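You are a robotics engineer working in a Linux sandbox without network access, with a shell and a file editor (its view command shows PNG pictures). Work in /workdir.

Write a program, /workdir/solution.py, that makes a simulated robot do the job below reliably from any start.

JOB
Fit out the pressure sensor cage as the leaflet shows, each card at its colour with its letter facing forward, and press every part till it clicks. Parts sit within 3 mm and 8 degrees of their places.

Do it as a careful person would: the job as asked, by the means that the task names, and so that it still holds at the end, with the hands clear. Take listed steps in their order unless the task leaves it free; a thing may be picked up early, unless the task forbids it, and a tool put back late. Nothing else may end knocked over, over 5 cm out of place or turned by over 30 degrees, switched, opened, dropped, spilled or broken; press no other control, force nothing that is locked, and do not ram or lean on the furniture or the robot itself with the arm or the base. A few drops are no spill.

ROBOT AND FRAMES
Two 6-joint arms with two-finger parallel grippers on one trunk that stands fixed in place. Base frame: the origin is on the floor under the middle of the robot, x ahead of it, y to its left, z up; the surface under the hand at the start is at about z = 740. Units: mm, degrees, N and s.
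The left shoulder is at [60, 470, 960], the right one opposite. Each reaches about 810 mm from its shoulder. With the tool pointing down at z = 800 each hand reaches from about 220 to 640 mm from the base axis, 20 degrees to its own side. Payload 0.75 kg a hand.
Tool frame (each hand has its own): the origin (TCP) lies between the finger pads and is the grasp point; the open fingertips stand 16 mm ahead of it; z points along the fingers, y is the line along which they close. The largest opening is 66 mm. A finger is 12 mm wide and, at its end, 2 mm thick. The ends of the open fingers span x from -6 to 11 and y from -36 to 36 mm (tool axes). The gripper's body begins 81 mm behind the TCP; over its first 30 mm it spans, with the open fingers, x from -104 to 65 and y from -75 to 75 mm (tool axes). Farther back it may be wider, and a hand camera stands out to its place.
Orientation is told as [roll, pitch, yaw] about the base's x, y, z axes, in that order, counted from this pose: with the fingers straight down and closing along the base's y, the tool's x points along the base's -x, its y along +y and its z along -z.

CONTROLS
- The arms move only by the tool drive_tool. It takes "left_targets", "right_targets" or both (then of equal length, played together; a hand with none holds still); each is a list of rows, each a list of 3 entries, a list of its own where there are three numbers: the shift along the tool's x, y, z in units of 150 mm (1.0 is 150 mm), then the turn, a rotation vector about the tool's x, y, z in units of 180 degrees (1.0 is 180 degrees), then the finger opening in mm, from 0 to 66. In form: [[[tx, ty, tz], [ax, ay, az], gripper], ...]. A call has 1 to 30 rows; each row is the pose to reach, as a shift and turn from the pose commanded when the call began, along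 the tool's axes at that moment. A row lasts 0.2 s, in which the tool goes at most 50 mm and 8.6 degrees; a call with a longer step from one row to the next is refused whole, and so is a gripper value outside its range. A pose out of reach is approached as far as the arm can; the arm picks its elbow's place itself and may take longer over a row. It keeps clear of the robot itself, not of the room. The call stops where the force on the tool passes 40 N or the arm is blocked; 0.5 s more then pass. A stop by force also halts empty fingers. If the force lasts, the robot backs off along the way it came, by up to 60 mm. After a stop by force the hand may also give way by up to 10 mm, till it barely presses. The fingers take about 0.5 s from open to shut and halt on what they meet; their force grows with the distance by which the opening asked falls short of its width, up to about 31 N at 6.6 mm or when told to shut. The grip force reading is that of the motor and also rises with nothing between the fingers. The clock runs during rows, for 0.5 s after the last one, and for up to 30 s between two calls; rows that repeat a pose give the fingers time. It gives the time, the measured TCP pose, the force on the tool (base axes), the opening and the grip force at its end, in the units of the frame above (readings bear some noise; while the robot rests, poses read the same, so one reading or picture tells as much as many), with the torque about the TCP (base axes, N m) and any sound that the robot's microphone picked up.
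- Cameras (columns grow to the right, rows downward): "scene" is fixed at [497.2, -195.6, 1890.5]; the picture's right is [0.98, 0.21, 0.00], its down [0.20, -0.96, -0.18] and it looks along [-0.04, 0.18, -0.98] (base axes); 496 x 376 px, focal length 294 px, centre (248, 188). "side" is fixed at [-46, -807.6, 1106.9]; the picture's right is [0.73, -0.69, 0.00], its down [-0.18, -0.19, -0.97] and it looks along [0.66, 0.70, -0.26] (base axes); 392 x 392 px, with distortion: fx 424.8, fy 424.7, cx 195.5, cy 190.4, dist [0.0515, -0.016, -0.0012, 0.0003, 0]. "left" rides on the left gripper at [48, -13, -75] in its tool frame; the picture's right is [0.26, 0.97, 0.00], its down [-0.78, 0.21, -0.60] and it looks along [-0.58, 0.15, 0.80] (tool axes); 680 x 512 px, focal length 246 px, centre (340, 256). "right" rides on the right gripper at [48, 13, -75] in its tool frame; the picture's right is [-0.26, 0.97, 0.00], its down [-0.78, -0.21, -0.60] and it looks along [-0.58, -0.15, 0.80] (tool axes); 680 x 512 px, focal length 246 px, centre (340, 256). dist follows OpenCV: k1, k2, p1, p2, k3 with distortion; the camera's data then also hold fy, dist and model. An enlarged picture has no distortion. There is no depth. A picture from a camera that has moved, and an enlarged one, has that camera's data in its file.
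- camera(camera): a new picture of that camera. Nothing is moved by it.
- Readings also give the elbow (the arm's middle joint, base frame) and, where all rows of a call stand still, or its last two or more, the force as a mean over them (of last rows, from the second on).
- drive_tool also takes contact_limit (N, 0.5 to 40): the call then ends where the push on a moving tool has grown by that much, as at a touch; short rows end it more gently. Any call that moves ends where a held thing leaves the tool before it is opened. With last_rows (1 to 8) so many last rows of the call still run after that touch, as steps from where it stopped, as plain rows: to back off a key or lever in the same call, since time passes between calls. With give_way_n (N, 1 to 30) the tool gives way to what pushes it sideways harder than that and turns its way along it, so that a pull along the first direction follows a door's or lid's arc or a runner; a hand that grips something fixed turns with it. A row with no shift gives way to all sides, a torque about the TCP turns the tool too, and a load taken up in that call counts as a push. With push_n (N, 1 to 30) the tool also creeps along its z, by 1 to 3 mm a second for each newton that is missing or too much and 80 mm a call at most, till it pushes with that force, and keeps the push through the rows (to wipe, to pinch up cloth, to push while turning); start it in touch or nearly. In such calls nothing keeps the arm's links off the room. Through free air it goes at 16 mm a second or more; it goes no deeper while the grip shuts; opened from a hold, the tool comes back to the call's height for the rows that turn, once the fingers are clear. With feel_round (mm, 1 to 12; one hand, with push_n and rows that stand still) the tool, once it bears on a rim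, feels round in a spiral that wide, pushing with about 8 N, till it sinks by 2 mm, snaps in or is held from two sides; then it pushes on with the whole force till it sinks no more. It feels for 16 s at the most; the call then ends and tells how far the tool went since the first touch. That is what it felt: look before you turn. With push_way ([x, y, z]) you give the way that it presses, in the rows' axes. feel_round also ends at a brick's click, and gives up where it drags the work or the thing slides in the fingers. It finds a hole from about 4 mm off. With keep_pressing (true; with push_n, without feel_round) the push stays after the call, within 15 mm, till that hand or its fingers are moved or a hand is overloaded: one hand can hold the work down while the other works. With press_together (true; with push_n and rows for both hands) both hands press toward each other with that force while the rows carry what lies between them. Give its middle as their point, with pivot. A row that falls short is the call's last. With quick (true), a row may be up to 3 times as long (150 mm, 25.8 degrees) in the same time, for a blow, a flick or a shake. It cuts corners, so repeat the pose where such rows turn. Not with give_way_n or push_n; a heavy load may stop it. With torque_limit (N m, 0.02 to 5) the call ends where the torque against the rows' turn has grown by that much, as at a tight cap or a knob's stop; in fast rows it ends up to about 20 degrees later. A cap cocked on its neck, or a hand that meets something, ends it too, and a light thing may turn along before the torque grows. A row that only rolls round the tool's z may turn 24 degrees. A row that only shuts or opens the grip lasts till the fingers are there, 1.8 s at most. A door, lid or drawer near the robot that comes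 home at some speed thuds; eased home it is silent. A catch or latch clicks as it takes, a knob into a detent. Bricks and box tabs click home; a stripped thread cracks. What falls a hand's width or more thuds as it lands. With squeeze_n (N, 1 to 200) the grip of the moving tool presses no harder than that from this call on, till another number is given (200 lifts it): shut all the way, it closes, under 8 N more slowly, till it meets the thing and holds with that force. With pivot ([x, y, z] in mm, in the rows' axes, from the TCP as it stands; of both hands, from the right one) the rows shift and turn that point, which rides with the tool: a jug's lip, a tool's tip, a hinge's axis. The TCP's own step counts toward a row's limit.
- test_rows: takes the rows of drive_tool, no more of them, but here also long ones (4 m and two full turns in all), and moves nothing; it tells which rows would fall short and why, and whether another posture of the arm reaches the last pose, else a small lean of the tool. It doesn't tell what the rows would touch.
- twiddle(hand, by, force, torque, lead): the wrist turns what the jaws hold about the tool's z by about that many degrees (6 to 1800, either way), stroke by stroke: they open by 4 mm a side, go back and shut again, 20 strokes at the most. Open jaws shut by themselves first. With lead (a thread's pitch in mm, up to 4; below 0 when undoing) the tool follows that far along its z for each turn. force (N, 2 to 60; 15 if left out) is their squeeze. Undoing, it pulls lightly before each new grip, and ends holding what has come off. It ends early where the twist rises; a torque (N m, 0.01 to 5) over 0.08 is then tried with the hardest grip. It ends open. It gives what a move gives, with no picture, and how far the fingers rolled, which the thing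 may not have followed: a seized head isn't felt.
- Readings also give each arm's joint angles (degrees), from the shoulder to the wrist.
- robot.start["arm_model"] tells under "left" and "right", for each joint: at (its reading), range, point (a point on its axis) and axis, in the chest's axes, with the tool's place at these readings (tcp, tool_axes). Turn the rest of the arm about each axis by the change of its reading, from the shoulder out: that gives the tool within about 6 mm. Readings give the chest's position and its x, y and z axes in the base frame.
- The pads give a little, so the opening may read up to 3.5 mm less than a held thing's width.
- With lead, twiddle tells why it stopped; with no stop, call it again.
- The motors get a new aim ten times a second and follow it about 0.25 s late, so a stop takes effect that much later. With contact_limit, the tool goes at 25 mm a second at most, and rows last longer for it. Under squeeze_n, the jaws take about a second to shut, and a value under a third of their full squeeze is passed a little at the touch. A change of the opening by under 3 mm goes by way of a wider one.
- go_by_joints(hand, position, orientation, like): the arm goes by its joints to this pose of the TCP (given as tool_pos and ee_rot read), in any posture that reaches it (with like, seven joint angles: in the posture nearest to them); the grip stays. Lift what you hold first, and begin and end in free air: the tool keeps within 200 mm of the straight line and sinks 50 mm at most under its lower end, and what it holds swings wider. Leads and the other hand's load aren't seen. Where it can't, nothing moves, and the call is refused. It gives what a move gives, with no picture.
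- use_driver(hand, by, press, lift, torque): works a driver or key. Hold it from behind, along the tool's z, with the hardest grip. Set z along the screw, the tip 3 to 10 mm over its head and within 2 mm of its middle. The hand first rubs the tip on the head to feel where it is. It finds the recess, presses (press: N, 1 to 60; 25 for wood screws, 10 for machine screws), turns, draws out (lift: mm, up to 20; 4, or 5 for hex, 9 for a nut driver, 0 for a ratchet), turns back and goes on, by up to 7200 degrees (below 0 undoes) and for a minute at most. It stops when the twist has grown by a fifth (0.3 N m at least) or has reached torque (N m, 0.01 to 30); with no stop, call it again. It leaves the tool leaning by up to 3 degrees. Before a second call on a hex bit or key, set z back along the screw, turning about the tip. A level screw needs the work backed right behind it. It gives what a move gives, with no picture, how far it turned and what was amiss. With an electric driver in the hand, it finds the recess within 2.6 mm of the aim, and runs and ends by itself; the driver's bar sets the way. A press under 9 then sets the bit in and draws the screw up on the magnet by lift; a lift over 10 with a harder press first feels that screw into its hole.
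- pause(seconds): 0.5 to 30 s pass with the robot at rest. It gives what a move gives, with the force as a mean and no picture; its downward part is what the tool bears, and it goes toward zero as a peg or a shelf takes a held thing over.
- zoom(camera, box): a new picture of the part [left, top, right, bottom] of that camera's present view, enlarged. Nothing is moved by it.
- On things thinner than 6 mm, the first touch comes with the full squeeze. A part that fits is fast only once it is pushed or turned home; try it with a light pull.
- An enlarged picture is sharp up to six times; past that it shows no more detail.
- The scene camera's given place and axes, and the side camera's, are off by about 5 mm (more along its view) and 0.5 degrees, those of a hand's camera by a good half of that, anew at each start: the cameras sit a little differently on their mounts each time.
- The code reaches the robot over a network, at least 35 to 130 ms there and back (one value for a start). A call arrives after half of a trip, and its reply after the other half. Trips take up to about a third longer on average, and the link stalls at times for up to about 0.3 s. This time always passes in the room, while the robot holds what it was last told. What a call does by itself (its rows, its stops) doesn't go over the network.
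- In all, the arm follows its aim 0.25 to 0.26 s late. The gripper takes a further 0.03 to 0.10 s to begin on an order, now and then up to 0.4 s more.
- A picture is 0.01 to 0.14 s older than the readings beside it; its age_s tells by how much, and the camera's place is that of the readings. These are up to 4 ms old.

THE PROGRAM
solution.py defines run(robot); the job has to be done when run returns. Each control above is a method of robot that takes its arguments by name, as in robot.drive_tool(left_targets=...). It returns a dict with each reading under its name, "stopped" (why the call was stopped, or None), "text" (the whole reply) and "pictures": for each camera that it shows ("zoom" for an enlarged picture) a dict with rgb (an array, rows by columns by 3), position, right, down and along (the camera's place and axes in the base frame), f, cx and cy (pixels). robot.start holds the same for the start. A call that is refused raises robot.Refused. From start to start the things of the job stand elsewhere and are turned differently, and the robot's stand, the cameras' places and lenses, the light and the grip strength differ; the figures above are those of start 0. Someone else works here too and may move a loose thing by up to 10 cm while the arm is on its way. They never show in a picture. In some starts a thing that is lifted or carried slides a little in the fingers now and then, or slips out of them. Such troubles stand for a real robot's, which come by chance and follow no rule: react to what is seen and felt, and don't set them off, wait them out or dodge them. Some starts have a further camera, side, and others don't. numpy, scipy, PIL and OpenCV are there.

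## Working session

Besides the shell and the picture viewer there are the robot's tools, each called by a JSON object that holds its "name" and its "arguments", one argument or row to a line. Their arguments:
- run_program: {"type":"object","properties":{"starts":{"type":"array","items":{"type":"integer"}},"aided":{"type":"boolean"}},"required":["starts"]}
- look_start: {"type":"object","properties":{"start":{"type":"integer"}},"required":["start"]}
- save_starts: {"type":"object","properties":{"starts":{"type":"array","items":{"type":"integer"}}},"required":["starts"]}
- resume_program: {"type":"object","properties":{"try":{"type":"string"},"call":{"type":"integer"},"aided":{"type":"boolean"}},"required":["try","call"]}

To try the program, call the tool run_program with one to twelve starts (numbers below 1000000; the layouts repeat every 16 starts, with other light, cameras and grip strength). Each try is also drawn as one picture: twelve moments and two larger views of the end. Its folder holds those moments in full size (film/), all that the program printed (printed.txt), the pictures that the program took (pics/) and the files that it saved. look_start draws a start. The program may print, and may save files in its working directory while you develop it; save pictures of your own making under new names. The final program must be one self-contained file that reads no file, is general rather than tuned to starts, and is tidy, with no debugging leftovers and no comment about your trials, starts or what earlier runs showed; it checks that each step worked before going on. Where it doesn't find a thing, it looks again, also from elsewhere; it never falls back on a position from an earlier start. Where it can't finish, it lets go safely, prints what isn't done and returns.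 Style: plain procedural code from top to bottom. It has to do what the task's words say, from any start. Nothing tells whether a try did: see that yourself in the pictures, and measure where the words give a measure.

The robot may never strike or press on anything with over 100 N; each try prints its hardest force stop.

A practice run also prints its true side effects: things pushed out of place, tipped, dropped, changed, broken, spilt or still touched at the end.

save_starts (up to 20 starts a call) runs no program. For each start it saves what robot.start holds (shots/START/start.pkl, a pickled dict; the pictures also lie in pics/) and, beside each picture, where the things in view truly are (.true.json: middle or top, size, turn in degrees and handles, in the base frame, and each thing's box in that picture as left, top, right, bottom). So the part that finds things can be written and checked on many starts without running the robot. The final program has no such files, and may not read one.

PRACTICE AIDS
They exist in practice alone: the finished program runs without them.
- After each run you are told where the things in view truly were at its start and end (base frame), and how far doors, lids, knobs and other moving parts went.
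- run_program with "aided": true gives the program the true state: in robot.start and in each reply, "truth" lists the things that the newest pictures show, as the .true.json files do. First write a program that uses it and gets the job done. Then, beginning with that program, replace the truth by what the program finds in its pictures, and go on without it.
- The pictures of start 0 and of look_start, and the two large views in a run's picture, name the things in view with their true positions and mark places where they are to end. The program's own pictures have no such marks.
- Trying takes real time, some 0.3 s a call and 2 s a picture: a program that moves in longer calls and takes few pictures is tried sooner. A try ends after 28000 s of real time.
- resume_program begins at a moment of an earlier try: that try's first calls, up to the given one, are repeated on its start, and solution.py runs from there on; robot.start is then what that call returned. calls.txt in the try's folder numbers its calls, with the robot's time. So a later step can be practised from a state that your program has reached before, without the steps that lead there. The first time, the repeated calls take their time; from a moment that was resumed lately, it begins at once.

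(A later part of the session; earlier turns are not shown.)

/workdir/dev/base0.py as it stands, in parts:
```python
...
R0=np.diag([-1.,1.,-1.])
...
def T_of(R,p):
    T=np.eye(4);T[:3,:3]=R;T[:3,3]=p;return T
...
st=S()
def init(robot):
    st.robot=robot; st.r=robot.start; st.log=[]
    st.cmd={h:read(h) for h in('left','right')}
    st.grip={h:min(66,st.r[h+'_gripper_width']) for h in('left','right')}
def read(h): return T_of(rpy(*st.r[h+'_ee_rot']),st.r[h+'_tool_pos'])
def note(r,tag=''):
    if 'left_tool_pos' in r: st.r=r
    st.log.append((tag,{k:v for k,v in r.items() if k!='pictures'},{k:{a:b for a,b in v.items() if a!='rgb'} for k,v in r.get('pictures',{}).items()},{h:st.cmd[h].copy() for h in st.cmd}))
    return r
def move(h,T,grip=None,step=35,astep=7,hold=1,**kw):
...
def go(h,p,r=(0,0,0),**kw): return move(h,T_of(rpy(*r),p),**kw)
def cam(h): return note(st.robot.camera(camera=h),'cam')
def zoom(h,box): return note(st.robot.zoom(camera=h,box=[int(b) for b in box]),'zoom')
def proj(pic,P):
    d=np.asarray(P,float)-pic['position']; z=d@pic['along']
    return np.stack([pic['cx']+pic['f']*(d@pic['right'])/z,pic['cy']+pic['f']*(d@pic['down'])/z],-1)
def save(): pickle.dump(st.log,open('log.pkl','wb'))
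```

```bash
cd /workdir; python3 -c "
import pickle
L=pickle.load(open('runs/003_start1/log.pkl','rb'))
for tag,r,p,c in L[7:]:
    if tag=='move': print(r['text']);print([k for k in r]);print()
"; ls runs/003_start1/pics; cat runs/003_start1/calls.txt
```

```text
time_s: 5.2
left_tool_pos: [496.4, 17.3, 976.0]
left_ee_rot: [0.4, -25.7, 0.0]
left_wrist_force: [-1.0, 1.4, 0.5]
left_torque: [-0.04, -0.02, 0.02]
left_gripper_width: 66.0
left_finger_force: 0.0
left_joint angles: [52.4, 58.4, 0.0, 14.3, -20.3, 91.2, 49.1]
left_elbow: [233.4, 240.9, 1067.7]
left hand out of reach, approached as far as the arm can: row 1 (row 1: the arm is stretched; short by 9.0 mm and 5.0 degrees)
right_tool_pos: [349.8, -397.9, 998.8]
right_ee_rot: [0.3, 0.5, -0.1]
right_wrist_force: [1.0, 1.7, 0.3]
right_torque: [-0.02, 0.0, -0.01]
right_gripper_width: 66.0
right_finger_force: 0.1
right_joint angles: [13.7, -9.8, 0.0, 112.8, 0.4, 77.5, 13.6]
right_elbow: [68.1, -469.2, 1264.7]
left joints allow a turn about the tool's z of: [220.0, -120.0]
chest position: [0.0, -0.0, 959.9]
chest axes: [[1.0, 0.0, 0.0], [0.0, 1.0, 0.0], [0.0, 0.0, 1.0]]
['stopped', 'text', 'time_s', 'left_tool_pos', 'left_ee_rot', 'left_wrist_force', 'left_torque', 'left_gripper_width', 'left_finger_force', 'left_joint angles', 'left_elbow', 'left hand out of reach, approached as far as the arm can', 'right_tool_pos', 'right_ee_rot', 'right_wrist_force', 'right_torque', 'right_gripper_width', 'right_finger_force', 'right_joint angles', 'right_elbow', "left joints allow a turn about the tool's z of", 'chest position', 'chest axes', 'truth']

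time_s: 6.0
left_tool_pos: [498.5, 16.6, 978.0]
left_ee_rot: [-0.2, -26.1, 0.2]
left_wrist_force: [-0.3, 0.2, 0.4]
left_torque: [0.01, 0.07, 0.05]
left_gripper_width: 66.0
left_finger_force: 0.0
left_joint angles: [52.2, 58.7, 0.0, 13.3, -20.2, 91.2, 48.9]
left_elbow: [237.4, 242.3, 1063.8]
left hand out of reach, approached as far as the arm can: row 1 (row 1: the arm is stretched; short by 26.0 mm and 0.0 degrees)
right_tool_pos: [349.8, -398.0, 998.7]
right_ee_rot: [0.3, 0.5, -0.1]
right_wrist_force: [1.4, 0.9, 0.4]
right_torque: [-0.02, 0.02, 0.0]
right_gripper_width: 66.0
right_finger_force: 0.0
right_joint angles: [13.7, -9.8, 0.0, 112.8, 0.4, 77.5, 13.6]
right_elbow: [66.2, -466.4, 1268.1]
left joints allow a turn about the tool's z of: [220.0, -120.0]
chest position: [0.0, -0.0, 959.9]
chest axes: [[1.0, 0.0, 0.0], [0.0, 1.0, 0.0], [0.0, 0.0, 1.0]]
['stopped', 'text', 'time_s', 'left_tool_pos', 'left_ee_rot', 'left_wrist_force', 'left_torque', 'left_gripper_width', 'left_finger_force', 'left_joint angles', 'left_elbow', 'left hand out of reach, approached as far as the arm can', 'right_tool_pos', 'right_ee_rot', 'right_wrist_force', 'right_torque', 'right_gripper_width', 'right_finger_force', 'right_joint angles', 'right_elbow', "left joints allow a turn about the tool's z of", 'chest position', 'chest axes', 'truth']

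time_s: 8.0
left_tool_pos: [499.1, 16.7, 961.9]
left_ee_rot: [1.1, -25.1, -0.9]
left_wrist_force: [1.8, -2.5, 0.1]
left_mean force: [0.96, -1.51, -0.3]
left_torque: [0.0, 0.04, 0.0]
left_gripper_width: 0.0
left_finger_force: 25.7
left_joint angles: [52.1, 59.3, 0.0, 15.1, -20.0, 90.1, 48.6]
left_elbow: [237.3, 241.5, 1061.9]
right_tool_pos: [349.5, -398.1, 998.4]
right_ee_rot: [0.3, 0.5, -0.1]
right_wrist_force: [1.8, 0.8, 0.1]
right_mean force: [1.89, 0.97, 0.27]
right_torque: [-0.05, 0.02, -0.03]
right_gripper_width: 66.0
right_finger_force: 0.0
right_joint angles: [13.7, -9.8, 0.0, 112.8, 0.4, 77.4, 13.6]
right_elbow: [66.2, -466.4, 1268.1]
left joints allow a turn about the tool's z of: [220.0, -120.0]
chest position: [0.0, -0.0, 959.9]
chest axes: [[1.0, 0.0, 0.0], [0.0, 1.0, 0.0], [0.0, 0.0, 1.0]]
['stopped', 'text', 'time_s', 'left_tool_pos', 'left_ee_rot', 'left_wrist_force', 'left_mean force', 'left_torque', 'left_gripper_width', 'left_finger_force', 'left_joint angles', 'left_elbow', 'right_tool_pos', 'right_ee_rot', 'right_wrist_force', 'right_mean force', 'right_torque', 'right_gripper_width', 'right_finger_force', 'right_joint angles', 'right_elbow', "left joints allow a turn about the tool's z of", 'chest position', 'chest axes', 'truth']

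000_left.json
000_left.png
000_right.json
000_right.png
000_scene.json
000_scene.png
000_side.json
000_side.png
003_left.json
003_left.png
004_zoom.json
004_zoom.png
005_zoom.json
005_zoom.png
006_zoom.json
006_zoom.png
007_zoom.json
007_zoom.png
010_left.json
010_left.png
012_left.json
012_left.png
014_left.json
014_left.png
1 2.0 s drive_tool
2 4.2 s drive_tool
3 4.2 s camera
4 4.3 s zoom
5 4.3 s zoom
6 4.4 s zoom
7 4.4 s zoom
8 5.2 s drive_tool
9 5.2 s camera
10 6.0 s drive_tool
11 6.0 s camera
12 8.0 s drive_tool
13 8.0 s camera
```

```bash
cd /workdir; cat > dev/mont.py <<'E'
import sys
from PIL import Image, ImageDraw
def mont(files,out,cols=2,scale=1.0,rot=0):
    ims=[Image.open(f).convert('RGB').rotate(rot) for f in files]
    w=int(max(i.width for i in ims)*scale);h=int(max(i.height for i in ims)*scale)
    W=Image.new('RGB',(w*cols,h*((len(ims)+cols-1)//cols)))
    for k,i in enumerate(ims):
        i=i.resize((int(i.width*scale),int(i.height*scale)),Image.LANCZOS)
        ImageDraw.Draw(i).text((3,3),files[k].split('/')[-1],fill=(255,0,255))
        W.paste(i,(k%cols*w,k//cols*h))
    W.save(out)
if __name__=='__main__':
    import glob
    d,out,cols,scale,rot=sys.argv[1:6]
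    fs=[]
    for a in sys.argv[6:]:
        fs+=sorted(glob.glob(f'{d}/{int(a):03d}_*.png')) if a.isdigit() else sorted(glob.glob(f'{d}/{a}'))
    mont(fs,out,int(cols),float(scale),int(rot))
E
python3 dev/mont.py runs/003_start1/pics dev/m.png 2 1 180 7 6 5 4
```

```text
(no output)
```

View /workdir/dev/m.png

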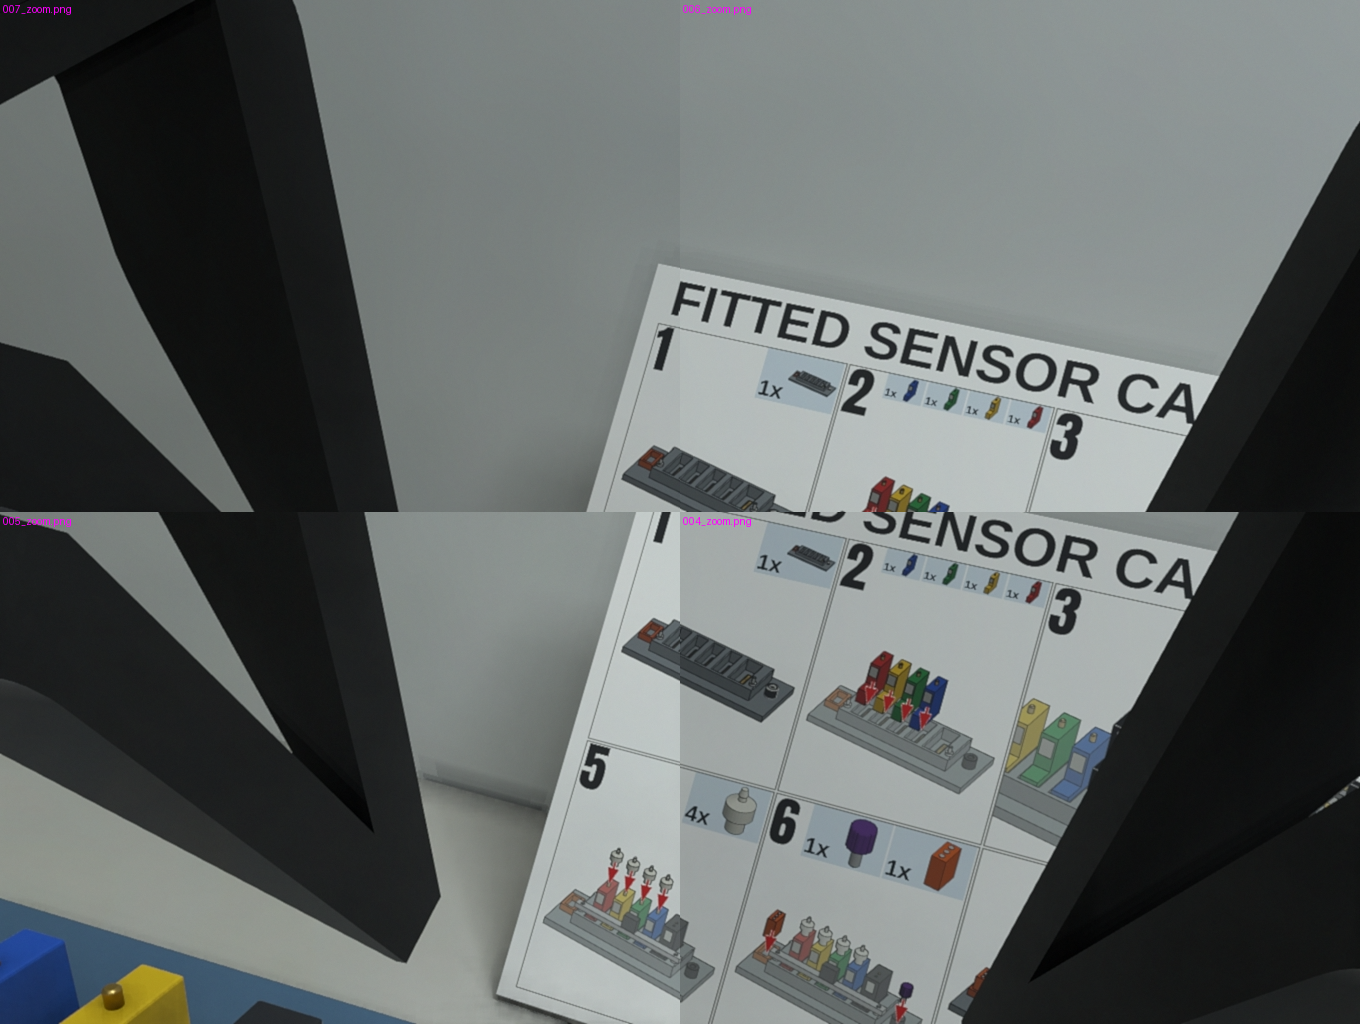

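```bash
cd /workdir; cat >> dev/base0.py <<'E'
SH={'left':np.array([60,470,960.]),'right':np.array([60,-470,960.])}
def reach(h,T): return np.linalg.norm(T[:3,3]-200*T[:3,2]-SH[h])
def zoom_at(name,pic,P,w):
    u,v=proj(pic,P); H,W=pic['rgb'].shape[:2]; hh=w*H/W
    u=np.clip(u,w/2,W-w/2); v=np.clip(v,hh/2,H-hh/2)
    return zoom(name,[u-w/2,v-hh/2,u+w/2,v+hh/2])
def truth(name,k=0): return [t for t in st.robot.start['truth'] if t['name']==name][k]
E
cat dev/base0.py - > solution.py <<'E'
def run(robot):
    init(robot)
    for b in ([168,25,258,93],[245,15,335,83],[175,70,265,138],[250,62,340,130]):
        zoom('scene',b)
    sc=robot.start['pictures']['scene']
    zoom_at('scene',sc,[585,-42,766],125)
    # cards
    go('left',[540,215,880],(0,0,0),grip=66)
    p=cam('left')['pictures']['left']
    zoom_at('left',p,[592,215,790],240)
    go('left',[520,200,860],(0,0,-40),grip=66)
    p=cam('left')['pictures']['left']
    zoom_at('left',p,[592,190,790],300)
    go('left',[430,100,870],(0,-15,-30))
    p=cam('left')['pictures']['left']
    zoom_at('left',p,[585,0,766],240)
    go('left',[400,300,1000],(0,0,0))
    go('right',[530,-130,860],(0,-15,10))
    p=cam('right')['pictures']['right']
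    zoom_at('right',p,[585,-120,766],240)
    go('right',[400,-296,820],(0,-30,0))
    p=cam('right')['pictures']['right']
    zoom_at('right',p,[432,-296,757],120)
    zoom_at('right',p,[486,-330,766],120)
    zoom_at('right',p,[616,-297,765],120)
    go('right',[620,-410,860],(0,-20,0))
    p=cam('right')['pictures']['right']
    zoom_at('right',p,[694,-410,765],240)
    save()
E
```

```text
(no output)
```

{"name": "run_program", "arguments": {
  "starts": [1],
  "aided": true
}}

```text
start 1: the program ran to its end; ended at 16 s after 26 calls; force stops 0; side effects: none; picture: runs/004_start1/film.png
truly, at the start (base frame, mm): sensor cage middle [585.0, -42.0, 766.0], turned -92.0 degrees; red sensor card middle [590.0, 317.0, 785.0], turned -89.0 degrees; yellow sensor card middle [592.0, 217.0, 785.0], turned -89.0 degrees; green sensor card middle [589.0, 367.0, 785.0], turned -89.0 degrees; blue sensor card middle [591.0, 267.0, 785.0], turned -89.0 degrees; black controller card middle [593.0, 165.0, 781.0], turned -89.0 degrees; lock bar middle [694.0, -410.0, 765.0], turned 105.0 degrees; line filter middle [482.0, -151.0, 757.0], turned -51.0 degrees; line filter middle [432.0, -296.0, 757.0], turned 179.0 degrees; line filter middle [355.0, -236.0, 757.0], turned -174.0 degrees; line filter middle [516.0, -528.0, 757.0], turned -25.0 degrees; terminal block middle [486.0, -330.0, 766.0], turned 169.0 degrees; fuse carrier middle [616.0, -297.0, 765.0], turned -31.0 degrees; parts board middle [578.0, -350.0, 753.0], turned -90.0 degrees
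truly, at the end (base frame, mm): sensor cage middle [585.0, -42.0, 766.0], turned -92.0 degrees; red sensor card middle [590.0, 317.0, 785.0], turned -89.0 degrees; yellow sensor card middle [592.0, 217.0, 785.0], turned -89.0 degrees; green sensor card middle [589.0, 367.0, 785.0], turned -89.0 degrees; blue sensor card middle [591.0, 267.0, 785.0], turned -89.0 degrees; black controller card middle [593.0, 165.0, 781.0], turned -89.0 degrees; lock bar middle [694.0, -410.0, 765.0], turned 105.0 degrees; line filter middle [482.0, -151.0, 757.0], turned -51.0 degrees; line filter middle [432.0, -296.0, 757.0], turned 179.0 degrees; line filter middle [355.0, -236.0, 757.0], turned -174.0 degrees; line filter middle [516.0, -528.0, 757.0], turned -25.0 degrees; terminal block middle [486.0, -330.0, 766.0], turned 169.0 degrees; fuse carrier middle [616.0, -297.0, 765.0], turned -31.0 degrees; parts board middle [578.0, -350.0, 753.0], turned -90.0 degrees; parts board middle [581.0, 267.0, 750.0], turned -89.0 degrees; leaflet middle [831.0, -78.0, 873.0], turned -91.0 degrees
left to [540. 215. 880.] err [-2.2 -0.7  0.3] [ 0.3  0.7 -0.2] F [-4.2, 2.4, -0.1] w 66.0 None [] t 3.0 real 2.8
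left to [520. 200. 860.] err [-0.3 -0.7 -8.3] [ 0.7  0.7 -0.8] F [4.0, -1.6, -1.3] w 66.0 None [] t 5.1 real 1.7
left to [430. 100. 870.] err [-0.9 -1.6 -7.5] [0.22 1.1  0.48] F [2.3, -2.6, -1.1] w 66.0 None [] t 6.7 real 1.8
left to [ 400.  300. 1000.] err [ 0.2 -1.3 -5.8] [0.3 0.7 0.4] F [1.1, 0.6, -0.2] w 66.0 None [] t 9.0 real 2.0
right to [ 530. -130.  860.] err [-3.1  2.3  1. ] [-0.08  0.1  -0.29] F [-0.9, 0.4, 0.2] w 66.0 None [] t 11.1 real 1.9
right to [ 400. -296.  820.] err [ 0.5  2.7 -1.6] [-0.1   0.2  -0.17] F [0.8, 2.3, -0.9] w 66.0 None [] t 13.4 real 2.0
right to [ 620. -410.  860.] err [-4.   3.1 -1.4] [-0.53  0.5   0.47] F [-3.8, -0.6, 0.5] w 66.0 None [] t 15.9 real 2.2
```

```bash
cd /workdir; ls runs/004_start1/pics | grep png | tr '\n' ' '; python3 dev/mont.py runs/004_start1/pics dev/m.png 2 1.5 0 1 2 3 4
```

```text
000_left.png 000_right.png 000_scene.png 000_side.png 001_zoom.png 002_zoom.png 003_zoom.png 004_zoom.png 005_zoom.png 007_left.png 008_zoom.png 011_left.png 012_zoom.png 014_left.png 015_zoom.png 019_right.png 020_zoom.png 022_right.png 023_zoom.png 024_zoom.png 025_zoom.png 027_right.png 028_zoom.png 
```

View /workdir/dev/m.png

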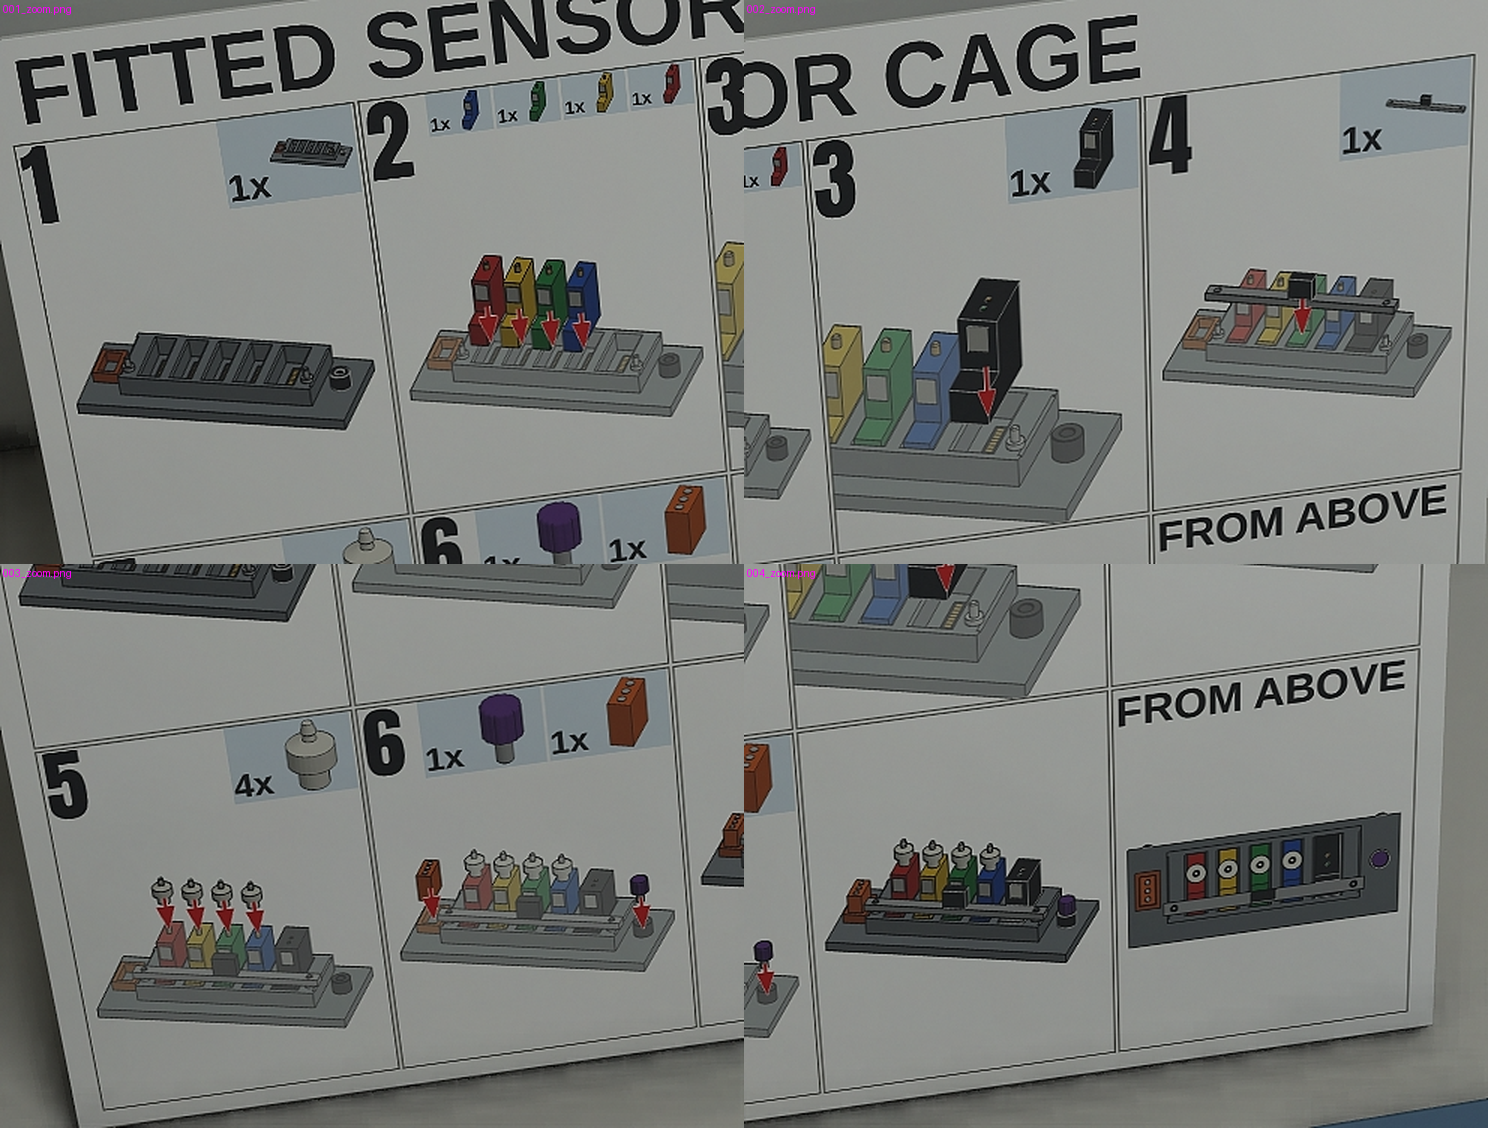

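```bash
cd /workdir; python3 dev/mont.py runs/004_start1/pics dev/m.png 3 1 0 5 7 8 12 15 20;  python3 dev/mont.py runs/004_start1/pics dev/m2.png 3 1 0 22 23 24 25 27 28
```

```text
(no output)
```

View /workdir/dev/m.png

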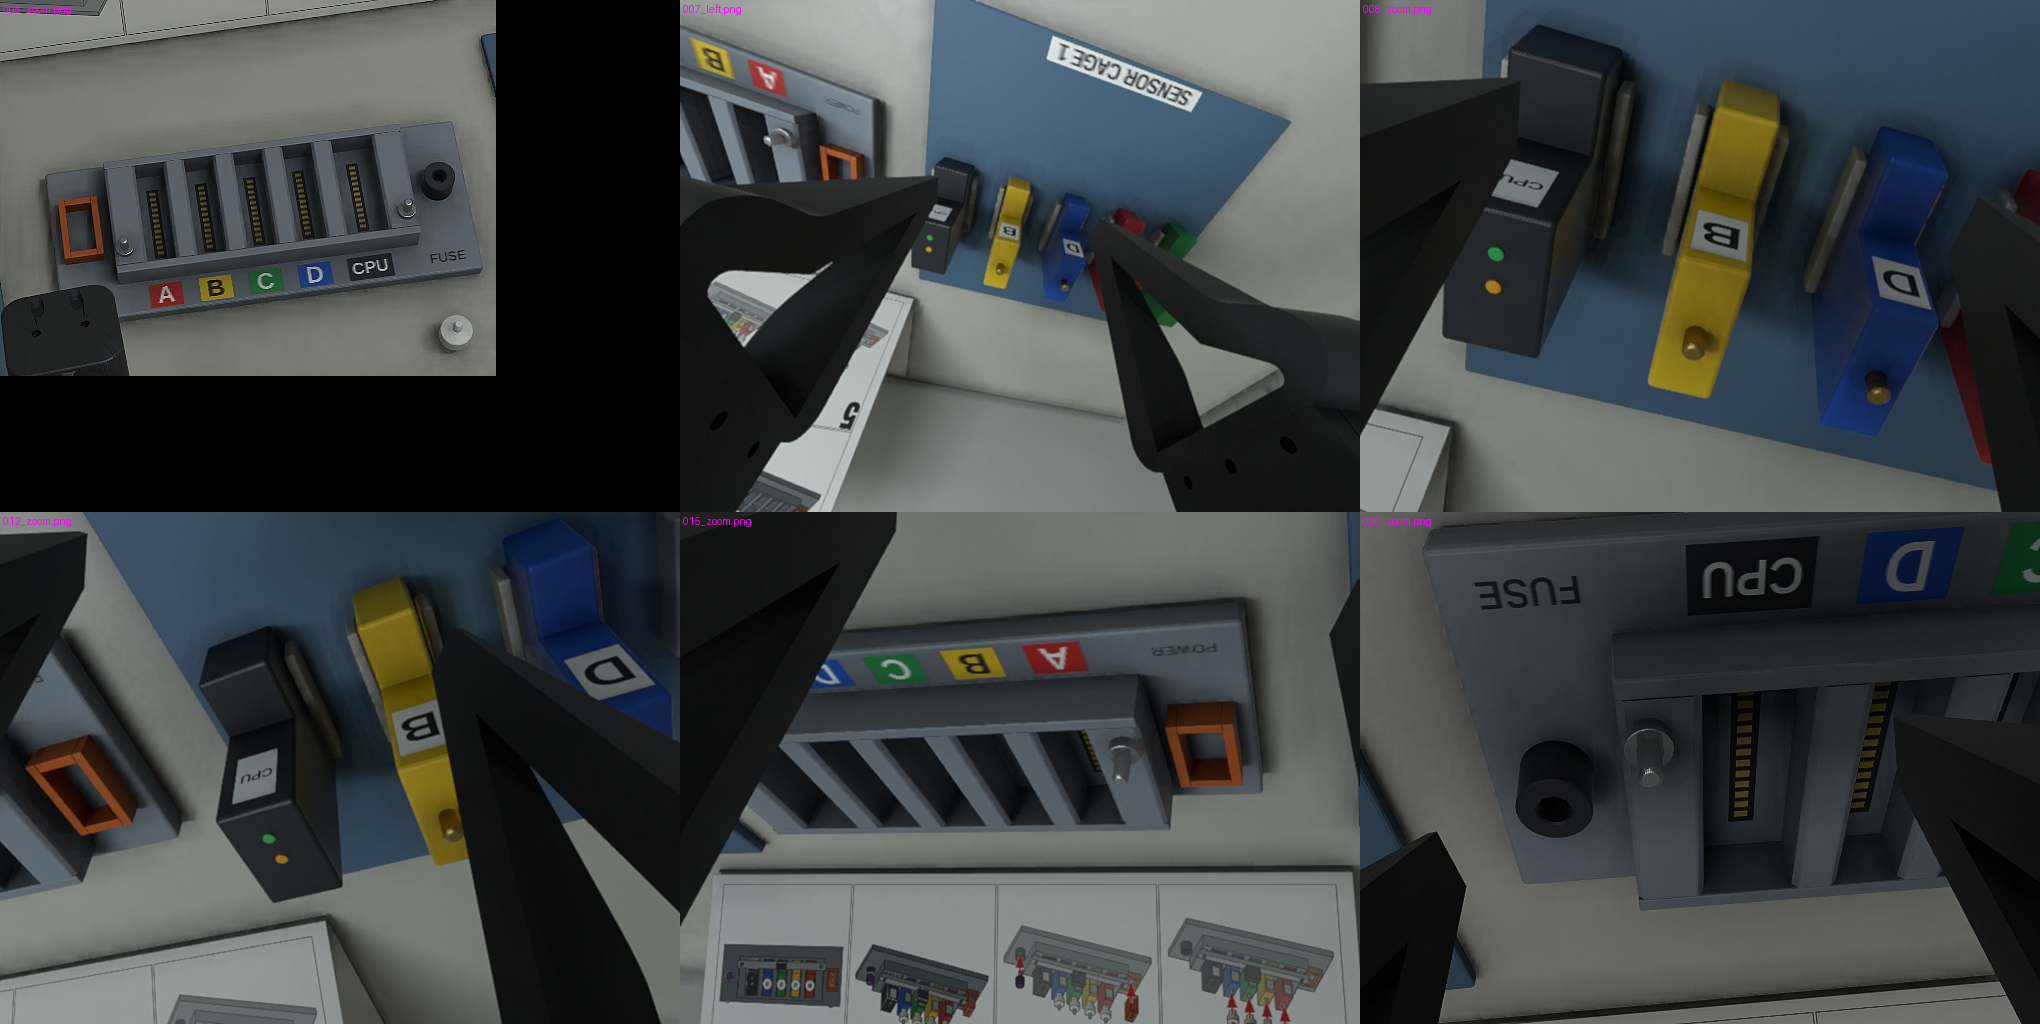

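View /workdir/dev/m2.png

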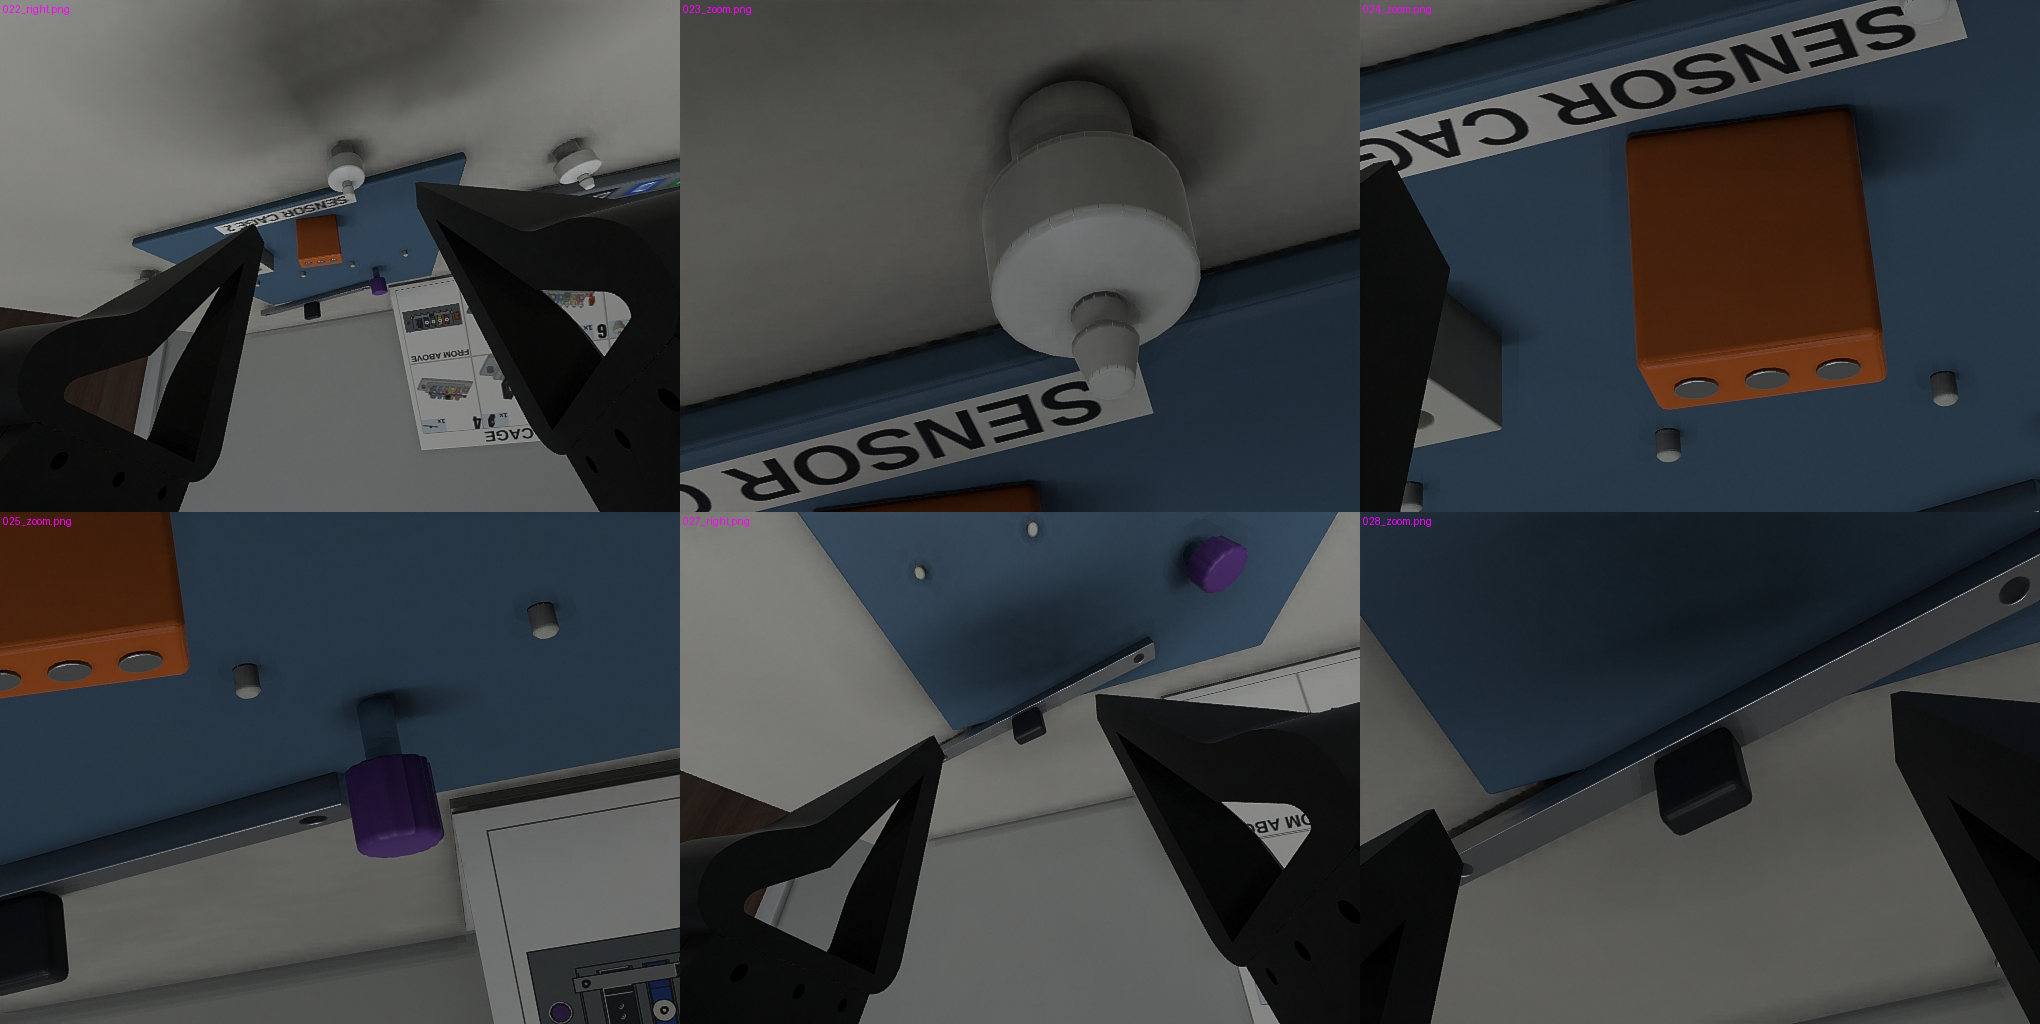

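```bash
cd /workdir; cat dev/base0.py - > solution.py <<'E'
def rows(h,rws,**kw):
    r=st.robot.drive_tool(**{h+'_targets':rws},**kw); note(r,'rows'); return r
def run(robot):
    init(robot)
    h='left'
    go(h,[400,200,860],grip=40)
    # small steps
    for ax in range(3):
        for d in (1,1,1,1,1,-1,-1,-1,-1,-1):
            T=st.cmd[h].copy(); T[ax,3]+=d
            move(h,T,hold=0)
    # dither
    rng=np.random.default_rng(0)
    for k in range(6):
        T=T_of(R0,np.array([400,200,860])+rng.uniform(-8,8,3)); move(h,T,hold=0)
        rws=[]
        for i,a in enumerate([8,-7,6,-5,4,-3,2,-1,0]):
            rws.append([[a/150*.6,a/150*.3,a/150],[0,0,0],40])
        r=rows(h,rws)
        E=np.linalg.inv(T)@read(h)
        print('  dithered',read(h)[:3,3]-T[:3,3],Rot.from_matrix(E[:3,:3]).as_rotvec(degrees=True))
    go(h,[560,172,840],(0,-15,0),grip=50)
    cam(h)
    go(h,[592,172,790],(0,-15,0),grip=50)
    cam(h)
    go(h,[592,172,772],(0,-15,0),grip=50,contact_limit=8)
    cam(h)
    r=go(h,[592,172,772],(0,-15,0),grip=0,hold=3)
    print(r['text'])
    r=go(h,[562,172,772],(0,-15,0),step=5)
    print(r['text'])
    cam(h)
    save()
E
```

```text
(no output)
```

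{"name": "run_program", "arguments": {
  "starts": [0],
  "aided": true
}}

```text
start 0: the program ran to its end; ended at 55 s after 52 calls; force stops 0; side effects: none; picture: runs/005_start0/film.png
truly, at the start (base frame, mm): sensor cage middle [584.0, 54.0, 766.0], turned -94.0 degrees; red sensor card middle [589.0, 413.0, 785.0], turned -90.0 degrees; yellow sensor card middle [590.0, 313.0, 785.0], turned -90.0 degrees; green sensor card middle [589.0, 463.0, 785.0], turned -90.0 degrees; blue sensor card middle [590.0, 363.0, 785.0], turned -90.0 degrees; black controller card middle [590.0, 261.0, 781.0], turned -90.0 degrees; lock bar middle [570.0, -440.0, 757.0], turned -12.0 degrees; line filter middle [401.0, -106.0, 757.0], turned 124.0 degrees; line filter middle [637.0, -343.0, 765.0], turned 154.0 degrees; line filter middle [475.0, -286.0, 765.0], turned -78.0 degrees; line filter middle [486.0, -244.0, 765.0], turned -40.0 degrees; terminal block middle [396.0, -316.0, 758.0], turned -170.0 degrees; fuse carrier middle [414.0, -57.0, 757.0], turned -111.0 degrees; parts board middle [578.0, -250.0, 753.0], turned -90.0 degrees; parts board middle [580.0, 363.0, 750.0], turned -90.0 degrees
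truly, at the end (base frame, mm): sensor cage middle [637.0, 69.0, 766.0], turned -91.0 degrees; red sensor card middle [589.0, 413.0, 785.0], turned -90.0 degrees; yellow sensor card middle [590.0, 313.0, 785.0], turned -90.0 degrees; green sensor card middle [589.0, 463.0, 785.0], turned -90.0 degrees; blue sensor card middle [590.0, 363.0, 785.0], turned -90.0 degrees; black controller card middle [590.0, 261.0, 781.0], turned -90.0 degrees; lock bar middle [570.0, -440.0, 757.0], turned -12.0 degrees; line filter middle [401.0, -106.0, 757.0], turned 124.0 degrees; line filter middle [637.0, -343.0, 765.0], turned 154.0 degrees; line filter middle [475.0, -286.0, 765.0], turned -78.0 degrees; line filter middle [486.0, -244.0, 765.0], turned -40.0 degrees; terminal block middle [396.0, -316.0, 758.0], turned -170.0 degrees; fuse carrier middle [414.0, -57.0, 757.0], turned -111.0 degrees; parts board middle [580.0, 363.0, 750.0], turned -90.0 degrees; leaflet middle [827.0, 84.0, 873.0], turned -91.0 degrees; parts board middle [578.0, -250.0, 753.0], turned -90.0 degrees
[0.4 0.1 0.2]
left to [405.72 192.54 863.67] err [-0.92  2.06  0.43] [0.3 0.3 0.1] F [-2.7, 1.7, -0.3] w 40.3 None [] t 40.5 real 0.7
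  dithered [ 1.38 -0.14  2.33] [ 0.5 -0.1  0. ]
left to [394.81 205.81 860.66] err [-0.61 -2.31 -4.46] [-0.1  0.6  0. ] F [2.0, -3.9, -0.8] w 40.3 None [] t 43.8 real 1.3
  dithered [-2.11  0.29 -5.06] [-0.2  0.8  0. ]
left to [560. 172. 840.] err [-1.3 -1.   2.3] [ 0.15  0.7  -0.19] F [-4.3, 2.6, 0.8] w 49.8 None [] t 48.0 real 2.1
left to [592. 172. 790.] err [-0.2 -1.2  1.2] [-0.03  0.7  -0.1 ] F [-4.2, 3.9, 1.6] w 49.8 None [] t 49.3 real 1.2
left to [592. 172. 772.] err [ 0.3 -2.   1. ] [0.03 0.8  0.1 ] F [-2.8, 1.1, 0.8] w 49.8 None [] t 51.0 real 1.7
left to [592. 172. 772.] err [ 1.8 -3.   1.2] [0.43 0.4  0.1 ] F [-0.3, -0.2, -0.2] w 0.1 None [] t 52.8 real 1.7
time_s: 52.8
left_tool_pos: [593.8, 169.0, 773.2]
left_ee_rot: [-0.4, -14.6, -0.1]
left_wrist_force: [-0.3, -0.2, -0.2]
left_mean force: [-1.05, 0.57, 0.55]
left_torque: [0.04, -0.04, -0.02]
left_gripper_width: 0.1
left_finger_force: 24.2
left_joint angles: [31.8, 58.2, 0.0, 51.5, -8.6, 58.0, 35.4]
left_elbow: [300.0, 316.9, 1066.3]
right_tool_pos: [310.4, -169.8, 1066.1]
right_ee_rot: [-0.9, 0.8, 0.3]
right_wrist_force: [0.0, 0.0, -0.1]
right_mean force: [-0.03, -0.15, 0.26]
right_torque: [0.01, 0.02, -0.04]
right_gripper_width: 66.1
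right_finger_force: 0.0
right_joint angles: [50.1, 7.0, 0.0, 80.1, 0.1, 94.1, 49.8]
right_elbow: [120.1, -399.4, 1253.2]
left joints allow a turn about the tool's z of: [210.0, -140.0]
chest position: [-0.1, 0.1, 959.8]
chest axes: [[1.0, 0.0, 0.0], [0.0, 1.0, 0.0], [0.0, 0.0, 1.0]]
left to [562. 172. 772.] err [ -1.6   1.1 -12.3] [-0.22  1.3  -0.09] F [4.0, -1.6, -1.6] w 0.1 None [] t 54.8 real 2.7
time_s: 54.8
left_tool_pos: [560.4, 173.1, 759.7]
left_ee_rot: [0.2, -13.7, 0.1]
left_wrist_force: [4.0, -1.6, -1.6]
left_torque: [-0.02, 0.0, 0.01]
left_gripper_width: 0.1
left_finger_force: 24.3
left_joint angles: [33.3, 53.2, 0.0, 64.3, -9.8, 51.6, 38.8]
left_elbow: [293.6, 319.3, 1093.0]
right_tool_pos: [310.4, -169.8, 1066.1]
right_ee_rot: [-0.9, 0.8, 0.3]
right_wrist_force: [0.2, 0.0, 0.1]
right_torque: [-0.04, -0.02, 0.03]
right_gripper_width: 66.1
right_finger_force: 0.0
right_joint angles: [50.1, 7.0, 0.0, 80.1, 0.1, 94.1, 49.8]
right_elbow: [120.1, -399.4, 1253.2]
left joints allow a turn about the tool's z of: [210.0, -130.0]
chest position: [-0.1, 0.1, 959.8]
chest axes: [[1.0, 0.0, 0.0], [0.0, 1.0, 0.0], [0.0, 0.0, 1.0]]
```

```bash
cd /workdir; head -60 runs/005_start0/printed.txt | cut -c1-110;  python3 dev/mont.py runs/005_start0/pics dev/m.png 2 0.8 0 '0[1-9]*_left.png'
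```

```text
left to [400. 200. 860.] err [ 2.7 -4.3  6.1] [ 0.7 -0.4  0.1] F [0.3, -0.5, 1.4] w 40.3 None [] t 2.0 real 2.
left to [401. 200. 860.] err [ 1.6 -4.2  5.8] [ 0.7 -0.4  0.2] F [1.5, -0.6, 1.1] w 40.3 None [] t 2.8 real 0.
left to [402. 200. 860.] err [ 0.9 -3.6  5.6] [ 0.7 -0.4  0.2] F [-0.8, 0.1, 0.6] w 40.3 None [] t 3.6 real 0.
left to [403. 200. 860.] err [ 0.7 -2.4  4.5] [ 0.6 -0.3  0.2] F [-0.7, 0.6, 0.9] w 40.3 None [] t 4.5 real 0.
left to [404. 200. 860.] err [-0.3 -2.4  4.4] [ 0.6 -0.3  0.2] F [-1.2, -0.1, 0.3] w 40.3 None [] t 5.3 real 0
left to [405. 200. 860.] err [-1.5 -1.7  3.3] [ 0.5 -0.1  0.2] F [-0.8, 0.6, 0.5] w 40.3 None [] t 6.1 real 1.
left to [404. 200. 860.] err [-0.5 -1.7  3.3] [ 0.5 -0.1  0.2] F [-2.4, 1.1, 0.4] w 40.3 None [] t 6.9 real 0.
left to [403. 200. 860.] err [ 0.6 -1.7  3.2] [ 0.5 -0.1  0.2] F [-0.3, 0.7, 0.1] w 40.3 None [] t 7.8 real 0.
left to [402. 200. 860.] err [ 1.5 -1.6  3.1] [ 0.5 -0.1  0.2] F [0.3, -0.7, -0.4] w 40.3 None [] t 8.6 real 0
left to [401. 200. 860.] err [ 1.6 -1.   2. ] [0.4 0.  0.2] F [1.7, -0.6, 0.6] w 40.3 None [] t 9.4 real 0.9
left to [400. 200. 860.] err [ 2.3 -0.8  1.7] [0.4 0.  0.2] F [1.9, -0.6, 0.3] w 40.3 None [] t 10.2 real 0.9
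left to [400. 201. 860.] err [ 2.  -1.6  1.4] [0.4 0.1 0.2] F [0.9, -0.4, 0.6] w 40.3 None [] t 11.0 real 0.9
left to [400. 202. 860.] err [ 1.4 -2.1  0.6] [0.3 0.2 0.2] F [1.4, -1.6, 1.1] w 40.3 None [] t 11.9 real 1.3
left to [400. 203. 860.] err [ 1.3 -3.   0.5] [0.3 0.2 0.2] F [1.6, -1.9, -0.2] w 40.3 None [] t 12.7 real 0.8
left to [400. 204. 860.] err [ 0.4 -3.3 -0.7] [0.2 0.3 0.2] F [2.0, -1.1, 0.4] w 40.3 None [] t 13.5 real 0.9
left to [400. 205. 860.] err [-0.7 -3.  -2. ] [0.1 0.5 0.2] F [2.0, -1.7, -0.8] w 40.3 None [] t 14.3 real 0.9
left to [400. 204. 860.] err [-0.7 -1.9 -2. ] [0.1 0.5 0.2] F [0.7, -0.2, -0.7] w 40.3 None [] t 15.2 real 0.8
left to [400. 203. 860.] err [-0.7 -0.9 -1.9] [0.1 0.5 0.2] F [0.9, 0.1, -0.3] w 40.3 None [] t 16.0 real 0.8
left to [400. 202. 860.] err [-0.7  0.1 -1.9] [0.1 0.5 0.2] F [-0.4, -0.9, -0.9] w 40.3 None [] t 16.8 real 0.
left to [400. 201. 860.] err [-0.9  1.2 -1.8] [-0.   0.5  0.2] F [-0.6, 0.5, -0.4] w 40.3 None [] t 17.6 real 
left to [400. 200. 860.] err [-0.9  2.1 -1.7] [-0.   0.5  0.1] F [-1.1, 0.5, -0.1] w 40.3 None [] t 18.5 real 
left to [400. 200. 861.] err [-1.   2.3 -2.2] [-0.1  0.6  0.1] F [-1.1, 2.2, -0.9] w 40.3 None [] t 19.3 real 
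left to [400. 200. 862.] err [-0.9  2.1 -2.6] [-0.   0.6  0.1] F [-1.2, 1.6, -0.3] w 40.3 None [] t 20.1 real 
left to [400. 200. 863.] err [-1.2  2.4 -3.4] [-0.1  0.7  0.1] F [-0.9, 0.2, -0.6] w 40.3 None [] t 20.9 real 
left to [400. 200. 864.] err [-1.1  2.2 -4.2] [-0.1  0.7  0.1] F [-0.8, 1.1, -0.3] w 40.3 None [] t 21.8 real 
left to [400. 200. 865.] err [-1.3  2.4 -5.2] [-0.2  0.8  0.1] F [0.1, 1.2, -0.8] w 40.3 None [] t 22.6 real 0
left to [400. 200. 864.] err [-1.2  2.2 -4. ] [-0.2  0.8  0.1] F [-0.7, 0.6, -1.1] w 40.3 None [] t 23.4 real 
left to [400. 200. 863.] err [-1.   2.  -2.9] [-0.1  0.8  0.1] F [-1.3, 1.0, 0.2] w 40.3 None [] t 24.2 real 0
left to [400. 200. 862.] err [-0.4  1.5 -1.6] [-0.   0.6  0.1] F [-0.2, 1.0, 0.1] w 40.3 None [] t 25.1 real 0
left to [400. 200. 861.] err [ 0.2  1.  -0.5] [0.1 0.4 0.1] F [-0.1, -1.0, -0.4] w 40.3 None [] t 25.9 real 0.
left to [400. 200. 860.] err [0.6 0.4 0.5] [0.3 0.2 0.1] F [0.6, -0.1, 0.2] w 40.3 None [] t 26.7 real 0.8
left to [402.19 196.32 852.66] err [-1.19  2.18  2.04] [0.2 0.4 0.1] F [-1.8, 1.6, 0.6] w 40.3 None [] t 27.5 
  dithered [ 0.21 -0.82  2.74] [0.4 0.  0.1]
left to [392.26 205.01 866.6 ] err [ 1.24 -2.41 -4.7 ] [0.1 0.5 0.1] F [2.2, -2.8, -0.4] w 40.3 None [] t 30.8
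  dithered [-1.36 -0.11 -5.4 ] [-0.2  0.8  0.1]
left to [401.71 203.67 860.7 ] err [-3.21  0.63  1.3 ] [0.2 0.3 0.1] F [-2.5, 2.0, 0.1] w 40.3 None [] t 34.0 
  dithered [-0.91 -1.27  2.8 ] [0.4 0.1 0.2]
left to [406.96 205.05 852.04] err [-2.86 -0.85  1.96] [0.2 0.3 0.1] F [-2.6, 1.9, 0.9] w 40.3 None [] t 37.3 
  dithered [-1.06 -1.45  2.66] [0.4 0.1 0.2]
left to [405.72 192.54 863.67] err [-0.92  2.06  0.43] [0.3 0.3 0.1] F [-2.7, 1.7, -0.3] w 40.3 None [] t 40.5
  dithered [ 1.38 -0.14  2.33] [ 0.5 -0.1  0. ]
left to [394.81 205.81 860.66] err [-0.61 -2.31 -4.46] [-0.1  0.6  0. ] F [2.0, -3.9, -0.8] w 40.3 None [] t 4
  dithered [-2.11  0.29 -5.06] [-0.2  0.8  0. ]
left to [560. 172. 840.] err [-1.3 -1.   2.3] [ 0.15  0.7  -0.19] F [-4.3, 2.6, 0.8] w 49.8 None [] t 48.0 rea
left to [592. 172. 790.] err [-0.2 -1.2  1.2] [-0.03  0.7  -0.1 ] F [-4.2, 3.9, 1.6] w 49.8 None [] t 49.3 rea
left to [592. 172. 772.] err [ 0.3 -2.   1. ] [0.03 0.8  0.1 ] F [-2.8, 1.1, 0.8] w 49.8 None [] t 51.0 real 1
left to [592. 172. 772.] err [ 1.8 -3.   1.2] [0.43 0.4  0.1 ] F [-0.3, -0.2, -0.2] w 0.1 None [] t 52.8 real 
time_s: 52.8
left_tool_pos: [593.8, 169.0, 773.2]
left_ee_rot: [-0.4, -14.6, -0.1]
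left_wrist_force: [-0.3, -0.2, -0.2]
left_mean force: [-1.05, 0.57, 0.55]
left_torque: [0.04, -0.04, -0.02]
left_gripper_width: 0.1
left_finger_force: 24.2
left_joint angles: [31.8, 58.2, 0.0, 51.5, -8.6, 58.0, 35.4]
left_elbow: [300.0, 316.9, 1066.3]
right_tool_pos: [310.4, -169.8, 1066.1]
right_ee_rot: [-0.9, 0.8, 0.3]
right_wrist_force: [0.0, 0.0, -0.1]
```

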